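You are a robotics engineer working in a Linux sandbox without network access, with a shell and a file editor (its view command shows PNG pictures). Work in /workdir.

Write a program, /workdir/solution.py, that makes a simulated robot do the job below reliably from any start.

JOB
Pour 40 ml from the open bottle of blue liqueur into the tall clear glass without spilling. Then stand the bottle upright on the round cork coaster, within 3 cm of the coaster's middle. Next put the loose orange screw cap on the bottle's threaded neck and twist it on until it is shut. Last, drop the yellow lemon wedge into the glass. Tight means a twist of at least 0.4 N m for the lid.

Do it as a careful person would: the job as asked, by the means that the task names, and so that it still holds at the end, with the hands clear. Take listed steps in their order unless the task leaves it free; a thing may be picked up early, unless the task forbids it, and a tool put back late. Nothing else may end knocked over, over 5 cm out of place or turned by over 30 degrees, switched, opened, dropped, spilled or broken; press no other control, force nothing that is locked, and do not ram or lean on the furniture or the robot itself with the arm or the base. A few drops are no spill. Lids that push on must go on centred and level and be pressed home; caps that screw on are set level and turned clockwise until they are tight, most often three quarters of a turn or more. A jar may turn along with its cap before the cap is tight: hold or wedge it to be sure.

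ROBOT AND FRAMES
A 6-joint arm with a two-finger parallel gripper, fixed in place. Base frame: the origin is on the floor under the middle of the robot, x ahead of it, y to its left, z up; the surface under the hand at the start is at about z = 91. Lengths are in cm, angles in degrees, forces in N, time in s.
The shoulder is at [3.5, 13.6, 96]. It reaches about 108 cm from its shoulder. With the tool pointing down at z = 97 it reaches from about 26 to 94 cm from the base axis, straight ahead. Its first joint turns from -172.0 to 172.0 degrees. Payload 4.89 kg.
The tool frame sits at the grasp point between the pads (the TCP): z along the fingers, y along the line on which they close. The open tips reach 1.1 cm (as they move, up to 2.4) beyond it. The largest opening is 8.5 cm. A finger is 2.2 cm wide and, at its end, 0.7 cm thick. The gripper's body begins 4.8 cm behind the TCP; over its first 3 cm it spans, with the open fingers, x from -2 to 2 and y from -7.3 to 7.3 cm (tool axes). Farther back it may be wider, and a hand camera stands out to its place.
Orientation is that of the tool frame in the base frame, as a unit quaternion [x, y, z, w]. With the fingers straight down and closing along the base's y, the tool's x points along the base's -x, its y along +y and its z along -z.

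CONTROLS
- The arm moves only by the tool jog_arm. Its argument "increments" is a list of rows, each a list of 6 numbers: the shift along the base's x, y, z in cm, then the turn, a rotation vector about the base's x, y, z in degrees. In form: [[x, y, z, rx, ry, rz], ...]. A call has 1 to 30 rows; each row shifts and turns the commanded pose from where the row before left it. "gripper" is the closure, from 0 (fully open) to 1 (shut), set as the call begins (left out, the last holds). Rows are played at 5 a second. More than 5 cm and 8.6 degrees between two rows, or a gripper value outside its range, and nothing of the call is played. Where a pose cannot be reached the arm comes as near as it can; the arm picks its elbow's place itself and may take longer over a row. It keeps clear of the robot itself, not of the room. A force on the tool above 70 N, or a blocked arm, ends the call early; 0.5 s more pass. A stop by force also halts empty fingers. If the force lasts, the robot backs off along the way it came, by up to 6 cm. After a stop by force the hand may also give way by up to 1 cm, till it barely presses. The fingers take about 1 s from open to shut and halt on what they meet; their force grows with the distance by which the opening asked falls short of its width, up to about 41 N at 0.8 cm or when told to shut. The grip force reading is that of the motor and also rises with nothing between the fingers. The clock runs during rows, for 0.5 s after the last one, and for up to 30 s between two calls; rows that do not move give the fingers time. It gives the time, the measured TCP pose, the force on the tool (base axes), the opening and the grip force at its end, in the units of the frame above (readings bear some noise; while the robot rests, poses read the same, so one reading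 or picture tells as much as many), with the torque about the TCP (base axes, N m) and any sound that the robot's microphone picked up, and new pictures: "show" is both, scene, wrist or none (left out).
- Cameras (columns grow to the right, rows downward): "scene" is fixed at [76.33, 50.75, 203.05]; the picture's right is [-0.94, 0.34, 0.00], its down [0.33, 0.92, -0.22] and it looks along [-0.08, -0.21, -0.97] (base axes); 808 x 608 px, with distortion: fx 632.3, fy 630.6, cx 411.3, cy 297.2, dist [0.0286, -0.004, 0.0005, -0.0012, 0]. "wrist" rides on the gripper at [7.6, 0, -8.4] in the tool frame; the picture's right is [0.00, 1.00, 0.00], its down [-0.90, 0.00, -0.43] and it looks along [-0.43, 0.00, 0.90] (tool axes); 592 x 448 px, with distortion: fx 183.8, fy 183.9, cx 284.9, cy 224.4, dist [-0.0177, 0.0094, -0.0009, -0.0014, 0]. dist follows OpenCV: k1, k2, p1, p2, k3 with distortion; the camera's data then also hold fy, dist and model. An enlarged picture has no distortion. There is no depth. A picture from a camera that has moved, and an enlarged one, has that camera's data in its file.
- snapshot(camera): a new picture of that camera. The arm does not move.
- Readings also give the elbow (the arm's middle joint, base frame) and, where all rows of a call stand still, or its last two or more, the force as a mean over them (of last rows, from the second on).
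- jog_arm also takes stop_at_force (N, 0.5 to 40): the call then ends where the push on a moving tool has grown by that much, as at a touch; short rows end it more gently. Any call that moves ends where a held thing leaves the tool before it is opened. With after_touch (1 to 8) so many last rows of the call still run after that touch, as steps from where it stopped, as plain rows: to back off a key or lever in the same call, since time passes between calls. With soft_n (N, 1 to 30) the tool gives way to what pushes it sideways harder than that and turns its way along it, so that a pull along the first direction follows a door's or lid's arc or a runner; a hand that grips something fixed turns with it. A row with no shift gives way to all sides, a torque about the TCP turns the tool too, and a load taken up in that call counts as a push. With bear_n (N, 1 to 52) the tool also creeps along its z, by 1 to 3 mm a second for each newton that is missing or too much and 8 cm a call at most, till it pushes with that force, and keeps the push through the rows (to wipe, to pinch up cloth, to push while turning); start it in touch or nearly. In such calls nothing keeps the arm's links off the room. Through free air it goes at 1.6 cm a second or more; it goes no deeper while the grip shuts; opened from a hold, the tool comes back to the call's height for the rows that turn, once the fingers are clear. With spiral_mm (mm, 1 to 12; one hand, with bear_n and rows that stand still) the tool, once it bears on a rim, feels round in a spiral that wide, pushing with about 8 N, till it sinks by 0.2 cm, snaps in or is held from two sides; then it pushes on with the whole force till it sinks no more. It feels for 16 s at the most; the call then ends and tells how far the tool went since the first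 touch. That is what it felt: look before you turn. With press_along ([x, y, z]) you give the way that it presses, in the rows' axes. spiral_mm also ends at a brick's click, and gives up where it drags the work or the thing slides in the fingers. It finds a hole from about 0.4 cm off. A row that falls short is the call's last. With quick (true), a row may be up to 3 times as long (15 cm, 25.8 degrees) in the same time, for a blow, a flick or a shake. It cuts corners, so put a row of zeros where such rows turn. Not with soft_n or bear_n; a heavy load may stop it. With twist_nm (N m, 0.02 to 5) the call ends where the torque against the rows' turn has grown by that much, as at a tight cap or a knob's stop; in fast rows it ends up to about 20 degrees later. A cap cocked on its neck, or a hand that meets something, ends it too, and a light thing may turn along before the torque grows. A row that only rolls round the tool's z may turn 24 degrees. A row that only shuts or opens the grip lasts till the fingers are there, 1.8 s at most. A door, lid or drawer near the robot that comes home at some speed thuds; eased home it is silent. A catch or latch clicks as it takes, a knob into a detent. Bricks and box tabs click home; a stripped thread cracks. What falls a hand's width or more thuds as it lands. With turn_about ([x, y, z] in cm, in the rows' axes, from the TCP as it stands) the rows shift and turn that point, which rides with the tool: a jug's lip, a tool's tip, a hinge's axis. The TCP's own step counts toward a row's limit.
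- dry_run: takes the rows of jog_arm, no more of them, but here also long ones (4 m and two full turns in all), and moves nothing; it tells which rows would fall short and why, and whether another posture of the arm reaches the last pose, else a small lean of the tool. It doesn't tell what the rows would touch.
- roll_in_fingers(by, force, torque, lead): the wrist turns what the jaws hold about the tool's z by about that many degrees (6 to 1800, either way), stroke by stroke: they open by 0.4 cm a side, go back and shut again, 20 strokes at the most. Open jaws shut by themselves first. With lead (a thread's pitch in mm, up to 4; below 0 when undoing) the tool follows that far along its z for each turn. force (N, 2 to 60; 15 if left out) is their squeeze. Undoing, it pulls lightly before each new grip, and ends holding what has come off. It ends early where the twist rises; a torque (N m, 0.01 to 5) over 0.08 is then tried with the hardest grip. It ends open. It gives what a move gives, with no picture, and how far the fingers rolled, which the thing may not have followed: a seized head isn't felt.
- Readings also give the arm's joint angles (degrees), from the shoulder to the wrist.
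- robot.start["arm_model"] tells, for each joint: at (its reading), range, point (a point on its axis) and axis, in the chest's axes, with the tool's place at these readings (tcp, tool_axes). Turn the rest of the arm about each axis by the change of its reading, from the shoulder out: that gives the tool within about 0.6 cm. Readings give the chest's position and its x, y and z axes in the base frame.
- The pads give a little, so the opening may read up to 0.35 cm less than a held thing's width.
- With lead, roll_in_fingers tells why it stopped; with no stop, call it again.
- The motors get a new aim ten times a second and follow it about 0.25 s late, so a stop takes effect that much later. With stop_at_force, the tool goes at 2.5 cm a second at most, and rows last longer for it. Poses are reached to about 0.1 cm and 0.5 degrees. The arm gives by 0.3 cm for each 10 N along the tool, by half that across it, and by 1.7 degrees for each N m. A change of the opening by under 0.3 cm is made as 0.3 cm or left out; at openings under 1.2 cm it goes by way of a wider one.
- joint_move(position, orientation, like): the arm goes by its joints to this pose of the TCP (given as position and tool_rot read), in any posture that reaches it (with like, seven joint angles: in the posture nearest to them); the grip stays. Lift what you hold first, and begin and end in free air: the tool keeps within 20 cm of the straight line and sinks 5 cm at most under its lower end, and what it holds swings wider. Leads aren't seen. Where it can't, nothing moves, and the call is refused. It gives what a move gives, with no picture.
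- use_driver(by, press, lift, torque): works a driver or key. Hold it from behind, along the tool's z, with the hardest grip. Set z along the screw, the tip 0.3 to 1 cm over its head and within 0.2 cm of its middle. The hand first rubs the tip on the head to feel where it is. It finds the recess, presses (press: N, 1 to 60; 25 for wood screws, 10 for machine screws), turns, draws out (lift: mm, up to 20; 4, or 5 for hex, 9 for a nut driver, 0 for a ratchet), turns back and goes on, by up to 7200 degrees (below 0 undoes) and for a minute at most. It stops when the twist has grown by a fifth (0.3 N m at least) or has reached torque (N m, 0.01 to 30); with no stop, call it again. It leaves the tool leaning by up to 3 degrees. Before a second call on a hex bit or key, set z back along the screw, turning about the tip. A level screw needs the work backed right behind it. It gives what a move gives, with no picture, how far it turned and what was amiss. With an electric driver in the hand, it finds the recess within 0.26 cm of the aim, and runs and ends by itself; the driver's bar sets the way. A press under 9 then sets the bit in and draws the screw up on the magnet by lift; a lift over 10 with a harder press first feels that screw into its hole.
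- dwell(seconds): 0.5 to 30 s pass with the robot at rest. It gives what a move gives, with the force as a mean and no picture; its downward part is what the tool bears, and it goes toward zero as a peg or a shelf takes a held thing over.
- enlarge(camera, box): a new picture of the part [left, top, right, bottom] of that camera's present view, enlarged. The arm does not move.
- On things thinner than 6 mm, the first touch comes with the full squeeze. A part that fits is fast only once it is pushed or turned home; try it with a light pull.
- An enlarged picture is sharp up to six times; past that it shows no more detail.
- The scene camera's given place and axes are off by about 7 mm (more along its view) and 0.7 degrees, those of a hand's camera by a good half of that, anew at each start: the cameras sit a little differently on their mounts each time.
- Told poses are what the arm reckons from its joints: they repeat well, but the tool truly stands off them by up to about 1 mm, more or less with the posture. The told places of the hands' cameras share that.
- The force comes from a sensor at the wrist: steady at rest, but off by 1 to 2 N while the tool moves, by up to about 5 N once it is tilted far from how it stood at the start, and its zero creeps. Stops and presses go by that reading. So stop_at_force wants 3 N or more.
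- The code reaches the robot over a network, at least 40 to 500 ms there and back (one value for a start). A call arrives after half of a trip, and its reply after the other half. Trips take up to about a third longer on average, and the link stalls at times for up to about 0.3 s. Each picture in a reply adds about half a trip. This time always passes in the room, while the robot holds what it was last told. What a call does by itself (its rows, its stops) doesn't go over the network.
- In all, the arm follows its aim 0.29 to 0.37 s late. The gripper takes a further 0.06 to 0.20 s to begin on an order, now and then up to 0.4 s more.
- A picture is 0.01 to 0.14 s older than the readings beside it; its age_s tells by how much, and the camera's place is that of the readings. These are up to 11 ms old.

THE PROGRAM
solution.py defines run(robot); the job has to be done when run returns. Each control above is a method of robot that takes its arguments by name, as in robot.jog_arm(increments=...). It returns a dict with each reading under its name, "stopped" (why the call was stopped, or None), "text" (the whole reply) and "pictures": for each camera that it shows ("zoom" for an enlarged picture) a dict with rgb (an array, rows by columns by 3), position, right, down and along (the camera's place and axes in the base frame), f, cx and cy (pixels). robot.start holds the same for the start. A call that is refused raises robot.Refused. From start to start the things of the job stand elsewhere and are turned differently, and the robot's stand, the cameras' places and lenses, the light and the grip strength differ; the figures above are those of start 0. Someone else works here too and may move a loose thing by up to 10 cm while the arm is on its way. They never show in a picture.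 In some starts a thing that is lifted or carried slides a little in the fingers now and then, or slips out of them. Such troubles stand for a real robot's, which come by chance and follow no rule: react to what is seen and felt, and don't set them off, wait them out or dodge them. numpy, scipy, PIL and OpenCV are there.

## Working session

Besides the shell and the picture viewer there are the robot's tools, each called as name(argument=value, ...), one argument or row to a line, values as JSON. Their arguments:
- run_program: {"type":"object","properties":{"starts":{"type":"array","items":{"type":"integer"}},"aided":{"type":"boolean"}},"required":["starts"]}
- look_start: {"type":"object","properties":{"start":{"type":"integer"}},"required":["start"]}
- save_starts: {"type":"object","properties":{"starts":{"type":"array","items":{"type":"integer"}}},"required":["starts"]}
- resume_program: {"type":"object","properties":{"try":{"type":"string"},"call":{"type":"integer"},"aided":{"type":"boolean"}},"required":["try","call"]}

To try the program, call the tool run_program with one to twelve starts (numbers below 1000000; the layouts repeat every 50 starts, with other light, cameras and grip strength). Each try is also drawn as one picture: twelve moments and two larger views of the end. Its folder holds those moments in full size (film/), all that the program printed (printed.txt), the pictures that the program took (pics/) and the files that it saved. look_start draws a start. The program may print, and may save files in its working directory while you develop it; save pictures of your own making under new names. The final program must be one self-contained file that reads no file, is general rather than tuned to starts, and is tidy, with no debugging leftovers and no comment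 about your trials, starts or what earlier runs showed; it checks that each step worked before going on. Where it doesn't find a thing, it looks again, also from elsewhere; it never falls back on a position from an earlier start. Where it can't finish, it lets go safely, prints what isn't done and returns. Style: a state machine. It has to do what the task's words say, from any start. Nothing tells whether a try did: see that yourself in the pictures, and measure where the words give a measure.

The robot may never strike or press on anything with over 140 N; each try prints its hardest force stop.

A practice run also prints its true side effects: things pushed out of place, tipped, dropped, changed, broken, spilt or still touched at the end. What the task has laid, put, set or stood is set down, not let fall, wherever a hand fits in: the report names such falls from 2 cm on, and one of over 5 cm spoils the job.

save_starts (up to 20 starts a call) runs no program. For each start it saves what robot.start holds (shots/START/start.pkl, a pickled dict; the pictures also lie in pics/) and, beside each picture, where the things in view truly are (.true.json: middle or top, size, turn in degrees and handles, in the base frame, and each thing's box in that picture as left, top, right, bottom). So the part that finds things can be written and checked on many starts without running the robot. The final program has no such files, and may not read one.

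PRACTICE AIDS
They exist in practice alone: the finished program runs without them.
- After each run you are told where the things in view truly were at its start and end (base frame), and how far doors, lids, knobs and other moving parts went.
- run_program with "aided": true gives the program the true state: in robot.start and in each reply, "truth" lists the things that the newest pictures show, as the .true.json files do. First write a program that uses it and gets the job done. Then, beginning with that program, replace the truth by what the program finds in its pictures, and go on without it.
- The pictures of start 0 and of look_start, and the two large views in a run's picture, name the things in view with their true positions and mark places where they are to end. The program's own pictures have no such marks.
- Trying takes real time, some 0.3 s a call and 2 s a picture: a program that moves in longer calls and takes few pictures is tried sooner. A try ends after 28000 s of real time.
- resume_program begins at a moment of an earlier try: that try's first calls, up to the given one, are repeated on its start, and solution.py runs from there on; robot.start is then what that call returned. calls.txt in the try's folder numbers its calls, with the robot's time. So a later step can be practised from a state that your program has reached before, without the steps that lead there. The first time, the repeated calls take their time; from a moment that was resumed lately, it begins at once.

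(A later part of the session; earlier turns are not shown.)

```bash
cd /workdir; cat dev/src/a_head.py dev/src/b_room.py
```

```text
"""Pour a measure of liqueur, stand and cap the bottle, and garnish the glass.

The fixed camera finds the things and notices when they are moved. The hand camera, calibrated on
the coaster, gives the places that the fingers go to, and the level in the glass. Lengths are in cm,
angles in degrees, forces in N, torques in N m and volumes in ml.
"""
import copy
import itertools
from collections import Counter

import cv2
import numpy as np
from numpy.linalg import norm
from scipy.ndimage import maximum_filter1d
from scipy.optimize import least_squares
from scipy.spatial.transform import Rotation, Slerp

# The job.
MEASURE = 40.0
TIGHT = 0.4

# The things.
COUNTER = 91.0
COASTER_RADIUS, COASTER_HEIGHT = 5.0, 0.6
BOTTLE_RADIUS, BOTTLE_HEIGHT = 3.7, 29.8
MOUTH_RADIUS = 1.27
COLLAR_RADIUS, COLLAR_FOOT, COLLAR_TOP = 1.73, 27.15, 27.5
CAP_RADIUS, CAP_HEIGHT = 1.75, 2.4
CAPPED_HEIGHT = 30.1
RIM_RADIUS, GLASS_HEIGHT = 3.05, 15.0
BORE_RADIUS, GLASS_FLOOR, MENISCUS = 2.85, 1.2, 0.08
FILM = 3.5  # the volume that just covers the glass's floor
WEDGE_LENGTH, WEDGE_WIDTH, WEDGE_HEIGHT = 4.8, 2.1, 1.8

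# The liqueur runs at FLOW * (degrees past the tilt that brings it to the lip) ** 1.5 ml a second.
FLOW, ML_PER_DEGREE = 3.8, 46.0
FULL, FLOWING, READY = 81.5, 84.0, 62.0  # tilts: where a full bottle begins to run, a usual one, and well short

# The arm and its hand.
BASE = np.array([6.0, 0.0, 96.0])
STAND = [(6.0, 0.0, 8.0, 12.0), (-7.5, -22.0, 8.5, 150.0)]  # its foot and the mast behind it: x, y, radius, height
UPPER_ARM, FOREARM, WRIST_SIDE, WRIST_OUT, HAND = 42.5, 39.2, 13.4, 10.0, 24.2
JOINT_RANGE = np.array([[-167, -92, 4, -63, -166, -172], [167, 109, 161, 270, 166, 172]])
OPEN, FINGER_TIP, FINGER_HALF_WIDTH, PALM = 8.5, 2.35, 1.1, 4.8
# The posture of the wrist is the sign of the fifth joint; a SIDEWAYS hand takes the one with the wrist on top.
OVERHAND, FLIPPED, SIDEWAYS = 1, -1, 0
IN_LINE = 13.0  # this near to zero, the fifth joint is only driven across, with the other joints at rest
PALM_REACH, PALM_PUSH = 77.5, 60.0  # how far out the palm lies flat on the bottle's cap, and how hard it presses
ACROSS, ASKEW = 4.5, 6.3  # openings round the wedge: across it, or askew where there is no room for that
HOVER = 2.6  # the held cap's height above the mouth while the hand camera looks at the two
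BOTTLE_WEIGHT, SHOULDER = 6.0, 18.0  # the least that the bottle weighs, and the highest safe grip on it
BOTTLE_GRIPS = (12.0, 0), (16.3, 0), (16.3, 12), (16.3, 22)  # height above the foot, pitch of the fingers

X, Y, UP = np.eye(3)
STILL = [0.0] * 6


class Trouble(Exception):
    """A step could not be carried through."""


# ---------------------------------------------------------------- geometry

def turn(axis, degrees):
    return Rotation.from_rotvec(np.asarray(axis) * degrees, degrees=True).as_matrix()


def turn_between(first, second):
    """Rotation vector that takes the first axes to the second."""
    return Rotation.from_matrix(second @ np.swapaxes(first, -1, -2)).as_rotvec(degrees=True)


def heading(azimuth):
    return turn(UP, azimuth) @ X


def azimuth_of(vector):
    return np.degrees(np.arctan2(vector[1], vector[0]))


def at(spot, height):
    """The point that high above the counter at a spot."""
    return np.array([spot[0], spot[1], COUNTER + height])


def downward(azimuth, lean=0.0):
    """Fingers down with the camera towards the azimuth; a lean swings the fingers that way."""
    return turn(UP, azimuth) @ turn(Y, -lean) @ np.diag([1.0, -1.0, -1.0])


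def level(azimuth):
    """Fingers level and pointing along the azimuth, with the camera on top."""
    return downward(azimuth, 90)


def skeleton(joints):
    """Tool place, tool axes and the points along the arm, for one or many sets of joint angles."""
    swing, shoulder, bend, pitch, yaw, roll = np.radians(np.moveaxis(joints, -1, 0))[..., None]
    ahead = np.cos(swing) * X + np.sin(swing) * Y
    left = np.cross(UP, ahead)

    def tilted(angle):
        return np.sin(angle) * ahead + np.cos(angle) * UP

    elbow = BASE + UPPER_ARM * tilted(shoulder)
    first = elbow + FOREARM * tilted(shoulder + bend)
    second = first + WRIST_SIDE * left
    back, out = tilted(shoulder + bend - pitch), tilted(shoulder + bend - pitch + np.pi / 2)
    third = second + WRIST_OUT * out
    z, across = np.cos(yaw) * left - np.sin(yaw) * back, np.sin(yaw) * left + np.cos(yaw) * back
    x = np.sin(roll) * across - np.cos(roll) * out
    points = BASE + WRIST_SIDE * left, elbow + WRIST_SIDE * left, elbow, first, second, third
    return third + HAND * z, np.stack([x, np.cross(z, x), z], -1), np.stack(points, -2)


def joints_for(place, axes, posture):
    """Joint angles that reach a pose with the elbow up, or None."""
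    wrist = place - HAND * axes[:, 2] - BASE
    if norm(wrist[:2]) < WRIST_SIDE + 3:
        return None
    swing = azimuth_of(wrist) - np.degrees(np.arcsin(WRIST_SIDE / norm(wrist[:2])))
    plane = turn(UP, swing)
    wrist, z = wrist @ plane, axes[:, 2] @ plane
    posture = posture or (FLIPPED if z[0] > 0 else OVERHAND)
    tilt = np.arctan2(-posture * z[0], -posture * z[2])
    out, up = wrist[0] - WRIST_OUT * np.cos(tilt), wrist[2] + WRIST_OUT * np.sin(tilt)
    stretch = (out ** 2 + up ** 2 - UPPER_ARM ** 2 - FOREARM ** 2) / (2 * UPPER_ARM * FOREARM)
    if abs(stretch) > 1:
        return None
    bend = np.arccos(stretch)
    shoulder = np.arctan2(out, up) - np.arctan2(FOREARM * np.sin(bend), UPPER_ARM + FOREARM * stretch)
    yaw = posture * np.arccos(np.clip(z[1], -1, 1))
    joints = np.r_[swing, np.degrees([shoulder, bend, shoulder + bend - tilt, yaw]), 0.0]
    joints[3] = (joints[3] + 76) % 360 - 76
    joints[5] = azimuth_of(axes[:, 0] @ skeleton(joints)[1])
    return joints if (joints > JOINT_RANGE[0]).all() and (joints < JOINT_RANGE[1]).all() else None


def raised(joints, height, pull):
    """The same turn of the wrist, with the tool at least that high and drawn in by `pull`."""
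    place, _, points = skeleton(joints)
    out, _, up = (points[3] - BASE) @ turn(UP, joints[0])
    reach = UPPER_ARM + FOREARM - 1.5
    up = min(up + max(height - place[2], 0), reach - 10)
    out = min(max(out - pull, min(out, 30)), np.sqrt(reach ** 2 - up ** 2))
    stretch = (out ** 2 + up ** 2 - UPPER_ARM ** 2 - FOREARM ** 2) / (2 * UPPER_ARM * FOREARM)
    bend = np.arccos(np.clip(stretch, -1, 1))
    shoulder = np.arctan2(out, up) - np.arctan2(FOREARM * np.sin(bend), UPPER_ARM + FOREARM * stretch)
    shoulder, bend = np.degrees([shoulder, bend])
    pitch = joints[3] + shoulder + bend - joints[1] - joints[2]
    return np.array([joints[0], shoulder, bend, pitch, joints[4], joints[5]])


def between(corners, step):
    """Joint angles along straight legs through the corners, at most `step` apart."""
    legs = [np.linspace(a, b, int(abs(b - a).max() / step) + 2)[1:] for a, b in zip(corners, corners[1:])]
    return np.vstack([corners[0], *legs])


def joint_path(corners, step):
    """The way that the arm takes through the corners: it changes the wrist's posture in one step."""
    path = between(corners, step)
    path[1:-1, 4] = np.copysign(np.maximum(abs(path[1:-1, 4]), IN_LINE), path[1:-1, 4])
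    return path


# ---------------------------------------------------------------- room and planning

def hand_balls(gap, load):
    """Balls (x, y, z, radius) in the tool frame round the hand, with those of the load that it holds."""
    half, tip = gap / 2, np.interp(gap, [3.4, 5, 7.3, OPEN], [FINGER_TIP, 2.15, 1.55, 1.1])
    finger = [(half + 0.3, tip - 1.1, 1.1), (half + 0.6, -1.3, 1.4), (half + 1.2, -3.6, 1.9),
              (4.2 + 0.3 * half, -6.3, 2.1), (3.8, -9.0, 2.6)]
    balls = [(0, side * y, z, radius) for y, z, radius in finger for side in (-1, 1)]
    balls += [(0, 0, -7.6, 2.7), (0, 0, -10.5, 4.1), (0, 0, -14.5, 4.3), (0, 0, -19, 4.7), (0, 0, -24.2, 5.8),
              (-3.9, 0, -9.4, 2.0), (-3.9, 0, -12, 2.0), (8.0, 0, -9.7, 3.1)]
    return np.array([*balls, *load])


ARM_BALLS = [  # the point of the skeleton, the share of the way from it to the next, and the radius
    *[(0, share, 6.5) for share in (0.2, 0.4, 0.6, 0.8, 1.0)], (1, -0.15, 7.0), (2, 0, 6.5),
    *[(2, share, 5.3) for share in (0.17, 0.33, 0.5, 0.67, 0.83)],
    *[(3, share, 5.5) for share in (-0.19, 0.15, 0.55)], *[(4, share, 5.5) for share in (-0.25, 0.3, 1.0)]]
ARM_SHARES = np.array([np.eye(6)[point] * (1 - share) + np.eye(6)[point + 1] * share for point, share, _ in ARM_BALLS])
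ARM_RADII = np.array(ARM_BALLS)[:, 2]
BIG_LINKS = 11  # the first so many balls lie where the hand could swing into its own arm
SMALL_LOAD = ((-1, 0, 1.2, 1.3), (1, 0, 1.2, 1.3))

POSTS = {  # upright cylinders (radius, height) round each thing
    "bottle": [(4.3, 20.0), (3.2, 22.5), (2.4, 31.0)],
    "glass": [(3.7, GLASS_HEIGHT)],
    "coaster": [(COASTER_RADIUS, COASTER_HEIGHT)],
    "cap": [(CAP_RADIUS, CAP_HEIGHT)],
    "lemon": [(WEDGE_LENGTH / 2, WEDGE_HEIGHT)],
    "lime": [(WEDGE_LENGTH / 2, WEDGE_HEIGHT)],
}


class Room:
    """Where the things stand, and which moves keep clear of them.

    Walls run along the counter's edges, so the rectangle in those directions round everything that
    has stood in the room is free of them. Moves are chosen to stay inside it.
    """

    def __init__(self, eye):
        self.eye = eye
        self.spots = {}
        self.edges = np.eye(2)
        self.filled = [(*BASE[:2], 25.0)]

    def put(self, name, spot):
        self.spots[name] = np.array(spot[:2], float)
        self.filled.append((*spot[:2], POSTS[name][0][0] + 1.5))

    def free(self, spot, but):
        """The distance from a spot to the nearest thing but one."""
        return min(norm(spot - other) - POSTS[name][0][0] for name, other in self.spots.items() if name != but)

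    def balls(self, joints, gap, load):
        place, axes, points = skeleton(np.atleast_2d(joints))
        hand = hand_balls(gap, load)
        centres = place[:, None] + hand[:, :3] @ np.swapaxes(axes, 1, 2)
        return np.concatenate([ARM_SHARES @ points, centres], 1), np.r_[ARM_RADII, hand[:, 3]]

    def note_arm(self, joints, gap):
        centres, radii = self.balls(joints, gap, ())
        self.filled += [(x, y, radius) for (x, y, _), radius in zip(centres[0], radii)]

    def clearance(self, joints, gap, load=(), handled=()):
        """For each set of joint angles: the least gap to a thing, and the reach past the free rectangle."""
        centres, radii = self.balls(joints, gap, load)
        posts = np.array(STAND + [(*spot, *post) for name, spot in self.spots.items() if name not in handled
                                  for post in POSTS[name]])
        beside = norm(centres[:, :, None, :2] - posts[:, :2], axis=-1) - posts[:, 2]
        above = centres[:, :, None, 2] - COUNTER - posts[:, 3]
        gaps = np.where((beside > 0) & (above > 0), np.hypot(beside, above), np.maximum(beside, above))
        gaps[:, :BIG_LINKS, 0] = np.inf
        gaps = np.minimum(gaps.min(-1), centres[..., 2] - COUNTER) - radii
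        own = norm(centres[:, len(ARM_RADII):, None] - centres[:, None, :BIG_LINKS], axis=-1)
        own -= radii[len(ARM_RADII):, None] + radii[:BIG_LINKS]

        filled = np.array(self.filled)
        inside, ours = filled[:, :2] @ self.edges, centres[..., :2] @ self.edges
        low, high = (inside - filled[:, 2:]).min(0), (inside + filled[:, 2:]).max(0)
        past = np.maximum(low - ours, ours - high).max(-1) + radii
        return np.minimum(gaps.min(1), own.min((1, 2))), past.max(1).clip(0)

    def hidden(self, joints, gap, load, point, radius):
        """How deeply the arm stands in the fixed camera's view of a disc."""
        centres, radii = self.balls(joints, gap, load)
        sight = (self.eye - point) / norm(self.eye - point)
        along = np.maximum((centres - point) @ sight, 0)
        return max(0.0, (radii + radius - norm(centres - point - along[..., None] * sight, axis=-1)).max())

    def cost(self, poses, posture, gap, load=(), handled=(), margin=2.5):
        """How awkward a run of poses is: infinite if one is out of reach or touches something."""
        joints = []
        for pose in poses:
            joints.append(joints_for(*pose, posture))
            if joints[-1] is None:
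                return np.inf
        joints = np.array(joints)
        gaps, past = self.clearance(joints, gap, load, handled)
        if gaps.min() < -0.3 or abs(np.diff(joints, axis=0)).max(initial=0) > 100 or np.ptp(np.sign(joints[:, 4])):
            return np.inf
        wrist_in_line = np.maximum(abs(abs(joints[:, 4]) - 90) - 55, 0).max()
        stretched = np.maximum(abs(joints[:, 2] - 85) - 62, 0).max()
        return 3 * np.maximum(margin - gaps, 0).mean() ** 2 + 2 * past.max() + 0.4 * wrist_in_line + 0.3 * stretched

    def aside(self, joints, gap, load, point, radius):
        """Joint angles, not far from these, that leave the fixed camera's view of a disc free."""
        def options():
            for swing, height, pull in itertools.product(range(-60, 61, 10), (40, 50), (0, 15, 30, 45)):
                goal = raised(joints + swing * np.eye(6)[0], COUNTER + height, pull)
                if (goal > JOINT_RANGE[0]).all() and (goal < JOINT_RANGE[1]).all():
                    gaps, past = self.clearance(goal, gap, load)
                    yield 5 * max(4 - gaps[0], 0) + 2 * past[0] + self.hidden(goal, gap, load, point, radius) \
                        + norm(goal - joints) / 40, goal
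        return cheapest(options(), "no place to stand aside")

    def route(self, start, goal, gap, load, upright):
        """Corners of a path in joint space that keeps clear of everything, and the load upright if asked."""
        margin = np.minimum(self.clearance(np.array([start, goal]), gap, load)[0] - 0.2, 3.5)
        ends, (first, _), _ = skeleton(np.array([start, goal]))

        def cost(path):
            joints = joint_path(path, 2.5)
            if np.ptp(np.sign(joints[:, 4])):
                joints = between(joints, 2.6)
            if (joints < JOINT_RANGE[0] - 3).any() or (joints > JOINT_RANGE[1] + 3).any():
                return np.inf
            gaps, past = self.clearance(joints, gap, load)
            place, axes, _ = skeleton(joints)
            tilt = upright * np.degrees(np.arccos(np.clip(axes[:, 2] @ first[2], -1, 1))).max()
            wanted = np.minimum(margin + 0.25 * norm(place[:, None] - ends, axis=-1), 3.5).min(1)
            if tilt > 30 or (gaps < np.minimum(wanted, 1.0) - 0.5).any():
                return np.inf
            return norm(np.diff(place, axis=0), axis=1).sum() / 10 + len(joints) / 20 + tilt / 10 \
                + 8 * np.maximum(wanted - gaps, 0).max() + 2 * past.max()

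        least, path = min(((cost(path), path) for path in paths_between(start, goal)), key=lambda option: option[0])
        return path if np.isfinite(least) else explore(start, goal, lambda *leg: cost(leg) < 35)


def paths_between(start, goal):
< truncated lines 308-325 >
...ranch[-1]) * min(chance.uniform(10, 60) / norm(target - branch[-1]), 1)
        wrist = (skeleton(node)[2][-1] - BASE) @ heading(node[0])
        if abs(node[4]) > IN_LINE and node[2] > 15 and wrist > 20 and free(branch[-1], node):
            other = min(trees[1 - side], key=lambda path: norm(path[-1] - node))
            trees[side].append([*branch, node])
            if free(node, other[-1]):
                rest, path = [*branch, node, *other[::-1]][::-1 if side else 1], [start]
                while len(rest) > 1:
                    rest = rest[max((k for k in range(2, len(rest)) if free(rest[0], rest[k])), default=1):]
                    path.append(rest[0])
                return path
    raise Trouble("no clear way for the arm")


def cheapest(options, trouble):
    cost, choice = min(options, key=lambda option: option[0], default=(np.inf, None))
    if not np.isfinite(cost):
        raise Trouble(trouble)
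    return choice


def azimuths(spot):
    """Directions for a level hand at a spot, with a small cost for turning away from the robot's own."""
    return [(abs(off) / 60, azimuth_of(spot - BASE[:2]) + off) for off in range(-96, 113, 8)]


def plan_overview(room, spot):
    """A pose from which the hand camera looks down on a part of the counter."""
    def options():
        outward = azimuth_of(spot - BASE[:2])
        for height, lean in itertools.product((26, 38), (0, 20, 40)):
            axes = downward(outward + 180, -lean)
            pose = at(spot, height) - height * np.tan(np.radians(lean + 10)) * heading(outward), axes
            yield room.cost([pose], OVERHAND, OPEN, margin=6) + lean / 10 + height / 10, pose
    return cheapest(options(), "no place to look from")


def plan_calibration(room):
    """Two heights over the coaster, and at each two turns of the hand half a circle apart."""
    def options():
        spot = room.spots["coaster"]
        inward = np.r_[BASE[:2] - spot, 0] / norm(BASE[:2] - spot)
        for azimuth, (low, high), shift in itertools.product(
                azimuth_of(inward) + np.arange(-15, 166, 30), ((7, 21), (11, 24), (18, 33), (31, 40)),
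                range(0, 360, 60)):
            aside = heading(shift)
            places = at(spot, high) + 6 * aside + 0.2 * high * inward, at(spot, low) + 0.2 * low * (aside + inward)
            poses = [(place, downward(azimuth - roll)) for roll in range(0, 181, 30) for place in places]
            yield room.cost(poses, OVERHAND, OPEN, margin=5) + low / 3, (places, azimuth)
    return cheapest(options(), "no room to look at the coaster")


class Grip:
    """How the hand holds the bottle: so high above its foot, with the fingers pitched down so far.

    The bottle's own axes have their origin at the grip, x towards the mouth and y the same as the tool's.
    """

    def __init__(self, height, pitch):
        self.height, self.pitch, self.upright_pitch = height, pitch, pitch
        self.slack = 0.0  # how much lower than that the bottle may have slid

    def tool(self, axes):
        """The tool's axes for the given axes of the bottle."""
        return axes @ turn(Y, -self.pitch)

    def load(self):
        balls = [(x, 0, 0, 3.9) for x in np.linspace(3.9 - self.slack, 18.5, 7)]
        balls += [(x, 0, 0, 1.8) for x in (24, 26.2, 28.4)]
        balls += [(1 - self.slack, y, z, 1.2) for y, z in ((2.8, 0), (-2.8, 0), (0, 2.8), (0, -2.8))]
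        return [(*turn(Y, self.pitch) @ (x - self.height, y, z), radius) for x, y, z, radius in balls]

    def pose(self, spot, azimuth, base, short=0.0):
        """The hand at a bottle whose foot is `base` above the counter, or so far short of it."""
        return at(spot, base + self.height) - short * heading(azimuth), self.tool(level(azimuth))

    def approach(self, spot, azimuth, base):
        """The poses from which the hand camera sees the collar, short of the bottle, and round it."""
        return [self.pose(spot, azimuth, base + 29 - self.height, 7.5), self.pose(spot, azimuth, base, 7.5),
                self.pose(spot, azimuth, base)]


def hold_options(room, spot, base, grip):
    """Costs and azimuths for the hand round a bottle at a spot."""
    for extra, azimuth in azimuths(spot):
        lifted = [grip.pose(spot, azimuth, base + rise) for rise in (3, 8)]
        yield extra + room.cost(grip.approach(spot, azimuth, base), SIDEWAYS, OPEN, (), ["bottle"]) \
            + room.cost(lifted, SIDEWAYS, 7.3, grip.load(), ["bottle"]), azimuth


def plan_bottle_grip(room, base):
    """The grip and the azimuth to take the bottle with, such that it can also be stood on the coaster."""
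    def options():
        for rank, (height, pitch) in enumerate(BOTTLE_GRIPS):
            grip = Grip(height, pitch)
            taking, azimuth = min(hold_options(room, room.spots["bottle"], base, grip))
            standing, _ = min(hold_options(room, room.spots["coaster"], COASTER_HEIGHT, grip))
            yield 2.5 * rank + taking + min(standing, 1000), (grip, azimuth)
    return cheapest(options(), "no way to have the hand round the bottle")


class Pour:
    """Poses that tip the held bottle sideways over the glass."""

    BACK = 16.0

    def __init__(self, glass, grip, azimuth, side):
        self.glass, self.grip, self.azimuth, self.side = glass, grip, azimuth, side

    def axes(self, tilt):
        return level(self.azimuth) @ turn(UP, self.side * tilt)

    def pose(self, tilt, back=0.0):
        """The pose at a tilt, drawn so far back from the glass."""
        lip = (BOTTLE_HEIGHT - self.grip.height) * X + self.side * MOUTH_RADIUS * Y
        target = at(self.glass, GLASS_HEIGHT + 2.0) - 0.6 * self.side * level(self.azimuth)[:, 1]
        place = target - self.axes(max(tilt, FLOWING)) @ lip - back * heading(self.azimuth)
        lowest = heading(tilt)[:2] @ (self.grip.height + self.grip.slack, BOTTLE_RADIUS)
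        place[2] = max(place[2], COUNTER + lowest + 4.0)
        return place, self.grip.tool(self.axes(tilt))

    def ready(self, back=0.0):
        """Tipped, but well short of running. Drawn back by BACK, the hand camera sees the level."""
        return self.pose(READY, back)


def plan_pour(room, grip):
    def options():
        glass = room.spots["glass"]
        for (extra, azimuth), side in itertools.product(azimuths(glass), (1, -1)):
            pour = Pour(glass, grip, azimuth, side)
            poses = [pour.pose(0, Pour.BACK), pour.pose(30, Pour.BACK), pour.ready(Pour.BACK),
                     pour.ready(Pour.BACK / 2), pour.ready(), pour.pose(FLOWING + 5)]
            cost = room.cost(poses, SIDEWAYS, 7.3, grip.load(), ["glass"])
            if np.isfinite(cost):
                joints = joints_for(*poses[4], SIDEWAYS)
                yield extra + cost + room.hidden(joints, 7.3, (), at(glass, GLASS_HEIGHT + 2), 4.0), pour
    return cheapest(options(), "no way to tip the bottle over the glass")


def outflow(past, seconds):
    """The volume that runs out of the bottle in that time when it is tilted so far past the lip."""
    past = np.maximum(past, 1e-6)
    return ML_PER_DEGREE * (past - (past ** -0.5 + FLOW * seconds / (2 * ML_PER_DEGREE)) ** -2)


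def fit_brim(doses):
    """The tilt at which the unpoured liqueur reached the lip, from doses (tilt, seconds, volume before, after)."""
    brims = FULL + np.arange(-3, 10, 0.02)
    misfit = 0.1 * (brims - FULL) ** 2
    for tilt, seconds, before, after in doses:
        expected, got = outflow(tilt - brims - before / ML_PER_DEGREE, seconds), after - before
        misfit = 0.75 * misfit + ((expected - got) / (1 + 0.05 * (expected + abs(got)))) ** 2
    return brims[misfit.argmin()]


def palm_pose(spot, azimuth, above=0.0):
    """The open hand with its palm on the cap of the bottle that stands on the coaster."""
    return at(spot, COASTER_HEIGHT + CAPPED_HEIGHT - PALM + above), downward(azimuth)


def plan_palm(room):
    """The azimuth that leaves most room to turn clockwise, and the hand's joint angles clear above the cap."""
    def options():
        spot = room.spots["bottle"]
        across = heading(azimuth_of(spot - BASE[:2]) - 90)
        for azimuth, lean in itertools.product(range(0, 360, 10), (0, 10, 20, 30)):
            place, axes = palm_pose(spot, azimuth, 7.5)
            low = joints_for(*palm_pose(spot, azimuth, 0.6), OVERHAND)
            high = joints_for(place, turn(across, lean) @ axes, OVERHAND)
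            if low is not None and high is not None and high[2] > 12 and abs(high[5] - low[5]) < 30:
                yield low[5] + 3 * lean, (azimuth, high)
    return cheapest(options(), "the palm does not reach the cap")


def plan_drawing(room):
    """Poses for the fingertips behind the coaster, before and after they draw it within the palm's reach."""
    def options():
        spot = room.spots["coaster"]
        inward = azimuth_of(BASE[:2] - spot)
        for way, length, back, lean in itertools.product(
                inward + np.arange(-45, 46, 15), np.arange(1.2, 15, 0.8), (1, -1), (0, 20, 40)):
            spare = PALM_REACH - norm(spot + length * heading(way)[:2] - BASE[:2])
            if spare > 0.3:
                axes = downward(way + 90 + 90 * back, back * lean)
                touching = 5.7 - lean / 100  # how far behind its middle the fingers meet the coaster's edge
                poses = [pinch_poses(spot + (shift - touching) * heading(way)[:2], axes, 4.0, 0.1)[1]
                         for shift in (-0.9, length)]
                crowding = max(COASTER_RADIUS + 1 - room.free(spot + length * heading(way)[:2], "coaster"), 0)
                yield room.cost(poses, OVERHAND, 4.0, (), ["coaster"]) + 5 * crowding + max(1.5 - spare, 0) \
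                    + length / 5 + lean / 10 + 20 * (length > 4.5), poses
    return cheapest(options(), "no way to draw the coaster nearer")


def cap_pose(spot, cap, axes, above):
    """The hand with the foot of the cap, given in the tool frame, so far above the standing bottle's mouth."""
    return at(spot, COASTER_HEIGHT + BOTTLE_HEIGHT + above) - axes @ cap, axes


def plan_screwing(room, lean, cap):
    """For fingers that lean so on the cap: the cost, the azimuth to begin at and how far one stroke turns."""
    spot = room.spots["bottle"]
    options = [(np.inf, 0, 0)]
    for azimuth in azimuth_of(BASE[:2] - spot) + np.arange(-40, 181, 10):
        cost = room.cost([cap_pose(spot, cap, downward(azimuth, lean), HOVER)], OVERHAND, 3.5, SMALL_LOAD, ["bottle"])
        stroke = 0
        while stroke < 320 and np.isfinite(cost):
            poses = [cap_pose(spot, cap, downward(azimuth - angle, lean), -1.5) for angle in (stroke, stroke + 20)]
            if room.cost(poses, OVERHAND, 5.0, (), ["bottle"]) > cost + 12:
                break
            stroke += 20
        if stroke >= 60:
            options.append((cost + max(lean / 1.5, -lean / 2) + (320 - stroke) / 25, azimuth, stroke))
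    return min(options)


def pinch_poses(spot, axes, gap, floor):
    """A pose from which the hand camera sees a low thing, and the pinch with the pads' lowest corner at `floor`."""
    corner = FINGER_TIP * -axes[2, 2] + FINGER_HALF_WIDTH * abs(axes[2, 0]) + (gap / 2 + 0.7) * abs(axes[2, 1])
    place = at(spot, 0) - (FINGER_TIP - 0.9) * axes[:, 2]
    place[2] = COUNTER + floor + corner
    return [(place + 2.5 * UP - 3.5 * axes[:, 2], axes), (place, axes)]


def plan_cap_grip(room):
    """The posture, azimuth and lean of a grip on the cap with which it can also be screwed on."""
    def options():
        spot = room.spots["cap"]
        for lean in (0, -10, 10, -20, 20, -30, 30):
            place, axes = pinch_poses(spot, downward(0, lean), 5.5, 0.5)[1]
            screwing = plan_screwing(room, lean, (at(spot, -0.5) - place) @ axes)[0]
            for off, posture in itertools.product(range(-160, 161, 20), (OVERHAND, FLIPPED)):
                azimuth = azimuth_of(BASE[:2] - spot) + off
                poses = pinch_poses(spot, downward(azimuth, lean), 5.5, 0.5)
                yield screwing + room.cost(poses, posture, 5.5, (), ["cap"]) + abs(off) / 200 - posture, \
                    (posture, azimuth, lean)
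    return cheapest(options(), "no way to take the cap")


def lemon_grips(room, lengthwise, failed=()):
    """Costs, with the posture, axes and opening, of pinches on the wedge; those like a failed one cost more."""
    for posture, skew, back, lean, bank in itertools.product(
            (OVERHAND, FLIPPED), (0, -12, 12, -24, 24, -45, 45, -68, 68), (0, 180), range(-56, 57, 7), (0, -7, 7)):
        axes, gap = downward(lengthwise + back + skew, lean) @ turn(X, bank), ACROSS if abs(skew) < 30 else ASKEW
        yield room.cost(pinch_poses(room.spots["lemon"], axes, gap, 0.2), posture, gap, (), ["lemon"]) \
            + (skew / 6) ** 2 + max(lean / 8, -lean / 5) + abs(bank) - posture \
            + sum(4 * (norm(turn_between(axes, other)) < 10) for other in failed), (posture, axes, gap)


def with_bottle_stood(room):
    later = copy.copy(room)
    later.spots = {**room.spots, "bottle": room.spots["coaster"]}
    return later


def bottle_would_block_lemon(room, lengthwise):
    now, later = (min(cost for cost, _ in lemon_grips(stage, lengthwise)) for stage in (room, with_bottle_stood(room)))
    return later > max(12, now + 1)


def plan_laying(room, held):
    """A free spot among the things for the wedge, and joint angles that lay it as the axes `held` took it."""
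    later, inside = with_bottle_stood(room), np.array(list(room.spots.values())) @ room.edges
    spots = np.array(list(itertools.product(*np.linspace(inside.min(0), inside.max(0), 9).T))) @ room.edges.T

    def options():
        for spot, angle in itertools.product(spots, range(-180, 180, 30)):
            poses = pinch_poses(spot, turn(UP, angle) @ held, ACROSS, 0.2)
            again = pinch_poses(spot, downward(azimuth_of(poses[1][1][:, 1]) + 90), ACROSS, 0.2)
            yield room.cost(poses, OVERHAND, ACROSS) + later.cost(again, OVERHAND, ACROSS, margin=5) + abs(angle) / 180 \
                + 3 * max(8 - room.free(spot, "lemon"), 0), (spot, joints_for(*poses[1], OVERHAND))
    return cheapest(options(), "no place to lay the wedge")


def plan_drop(room, middle, lengthwise):
    """A pose that holds the wedge over the glass, end down if it can; the wedge is given in the tool frame."""
    def options():
        glass = room.spots["glass"]
        for posture, off, lean in itertools.product((OVERHAND, FLIPPED), range(-170, 181, 10), range(-80, 81, 10)):
            axes = downward(azimuth_of(glass - BASE[:2]) + off, lean)
            slope = np.degrees(np.arcsin(min(abs(axes[2] @ lengthwise), 1)))
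            place = at(glass, GLASS_HEIGHT + 1.8 + slope / 90) - axes @ middle
            yield room.cost([(place, axes), (place + 5 * UP, axes)], posture, ACROSS) \
                + max(70 - slope, 0) / 5 + abs(lean) / 40 - posture, (posture, place, axes)
    return cheapest(options(), "no way to hold the wedge over the glass")
```

```bash
cd /workdir; cat dev/src/d_robot.py
```

```text
# ---------------------------------------------------------------- arm and cameras

class Arm:
    """The robot's moves, and its newest readings."""

    def __init__(self, robot):
        self.robot = robot
        self.note(robot.start)

    def note(self, reply):
        self.time, self.stopped, self.gap = reply["time"], bool(reply["stopped"]), reply["finger_gap"]
        self.place = np.array(reply["position"], float)
        self.axes = Rotation.from_quat(reply["tool_rot"]).as_matrix()
        self.joints = np.delete(np.array(reply["joint angles"], float), 2)
        self.force = np.array(reply.get("mean force", reply["ft_force"]), float)
        self.torque = np.array(reply["wrist_torque"], float)

    def jog(self, rows, **options):
        self.note(self.robot.jog_arm(increments=np.asarray(rows, float).tolist(), **options))

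    def rest(self, seconds):
        self.note(self.robot.dwell(seconds=seconds))

    def open_to(self, gap):
        self.jog([STILL] * 3, gripper=float(1 - gap / OPEN))

    def glide(self, places, axes, speed, **options):
        """Pass through poses, easing in and out, at `speed` cm a row; an unasked stop is trouble."""
        places = np.vstack([self.place, places])
        turns = Rotation.from_matrix([self.axes, *axes])
        angles = np.degrees((turns[1:] * turns[:-1].inv()).magnitude())
        marks = np.r_[0, np.cumsum(np.maximum(norm(np.diff(places, axis=0), axis=1), angles / 1.75) / speed + 1e-6)]
        ends = np.linspace(0, marks[-1], int(marks[-1] / 26) + 2)
        for first, last in zip(ends, ends[1:]):
            count = int(last - first) + 4
            pace = np.minimum(np.minimum(np.arange(count) + 1, count - np.arange(count)), 4)
            stops = np.minimum(first + (last - first) * np.cumsum(pace) / pace.sum(), marks[-1])
            way = np.column_stack([np.interp(stops, marks, column) for column in places.T])
            turning = np.array([self.axes, *Slerp(marks, turns)(stops).as_matrix()])
            self.jog(np.hstack([np.diff(way, axis=0, prepend=[self.place]), turn_between(turning[:-1], turning[1:])]),
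                     **options)
            if self.stopped and options:
                return
            if self.stopped or norm(self.place - way[-1]) > 1.5:
                raise Trouble("the arm was held up")

    def line(self, place, axes=None, speed=3.0, **options):
        self.glide([place], [self.axes if axes is None else axes], speed, **options)

    def settle(self, place, axes):
        """Go straight to a pose and take out what is left of the miss."""
        self.line(place, axes)
        if norm(place - self.place) > 0.08 or norm(turn_between(self.axes, axes)) > 0.4:
            self.line(place, axes)

    def unload(self):
        """Take back what the arm has given under a push from below."""
        for _ in range(3):
            if self.force[2] > 4:
                self.jog([[0, 0, self.force[2] * 0.05 / 5, 0, 0, 0]] * 5)

    def touch(self, shift, force, speed=0.4):
        """Move until something is touched; tells whether it was."""
        self.line(self.place + shift, speed=speed, stop_at_force=force)
        return self.stopped

    def drive(self, joints):
        place, axes, _ = skeleton(joints)
        self.note(self.robot.joint_move(position=place.tolist(), like=np.insert(joints, 2, 0).tolist(),
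                                        orientation=Rotation.from_matrix(axes).as_quat().tolist()))
        if self.stopped or abs(self.joints - joints).max() > 10:
            raise Trouble("the wrist did not change its posture")

    def follow(self, corners, speed):
        """Follow a path in joint space. Where the wrist changes its posture, the joints are driven directly."""
        path = joint_path(corners, 2.0)
        for leg in np.split(path, np.flatnonzero(np.diff(np.sign(path[:, 4]))) + 1):
            if leg[0, 4] * self.joints[4] < 0:
                self.drive(leg[0])
            self.glide(*skeleton(leg)[:2], speed)


class Camera:
    """One of the two cameras, with the correction of its mount."""

    def __init__(self, arm, name):
        self.arm, self.name, self.mount = arm, name, np.zeros(6)
        self.first = View(arm.robot.start["pictures"][name], self.mount)
        self.first_tool = arm.place, arm.axes

    def snapshot(self):
        return View(self.arm.robot.snapshot(camera=self.name)["pictures"][self.name], self.mount)

    def close_up(self, point, radius):
        """An enlarged picture round a point."""
        if self.name == "wrist":
            point = self.first_tool[0] + self.first_tool[1] @ ((point - self.arm.place) @ self.arm.axes)
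        ball = self.first.pixels(point + radius * np.vstack([np.eye(3), -np.eye(3)]))
        size = self.first.size
        half = size * np.clip((np.ptp(ball, axis=0) / size).max() * 0.55, 1 / 12, 1 / 2)
        middle = np.clip(self.first.pixels(point), half, size - half)
        box = np.r_[middle - half, middle + half].round().tolist()
        return View(self.arm.robot.enlarge(camera=self.name, box=box)["pictures"]["zoom"], self.mount)


def fit_hand_mount(sightings, spot):
    """The mount that brings the coaster's outlines, seen in pairs from opposite sides, onto one circle a pair."""
    def misses(values):
        mount, centres = values[:6], values[6:].reshape(-1, 2)
        errors = [mount / (0.3, 0.3, 0.7, 0.35, 0.35, 0.35), (centres[0] - centres[1]) / 0.05]
        for view, points, pair in sightings:
            landed = view.landing(view.rays(points), points[:, 2], mount)
            errors.append((norm(landed - centres[pair], axis=1) - COASTER_RADIUS) / 0.05)
        return np.concatenate(errors)

    fit = least_squares(misses, np.r_[np.zeros(6), spot, spot], loss="soft_l1")
    return fit.x[:6], fit.x[6:8], 0.05 * np.median(abs(fit.fun))


def fit_scene_mount(view, seen, true):
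    """The least correction of the fixed camera's mount that puts a point where it truly is."""
    def misses(mount):
        return np.r_[mount / np.repeat([0.7, 0.7], 3), (view.landing(view.rays(seen), seen[2], mount) - true) / 0.05]
    return least_squares(misses, np.zeros(6)).x
```

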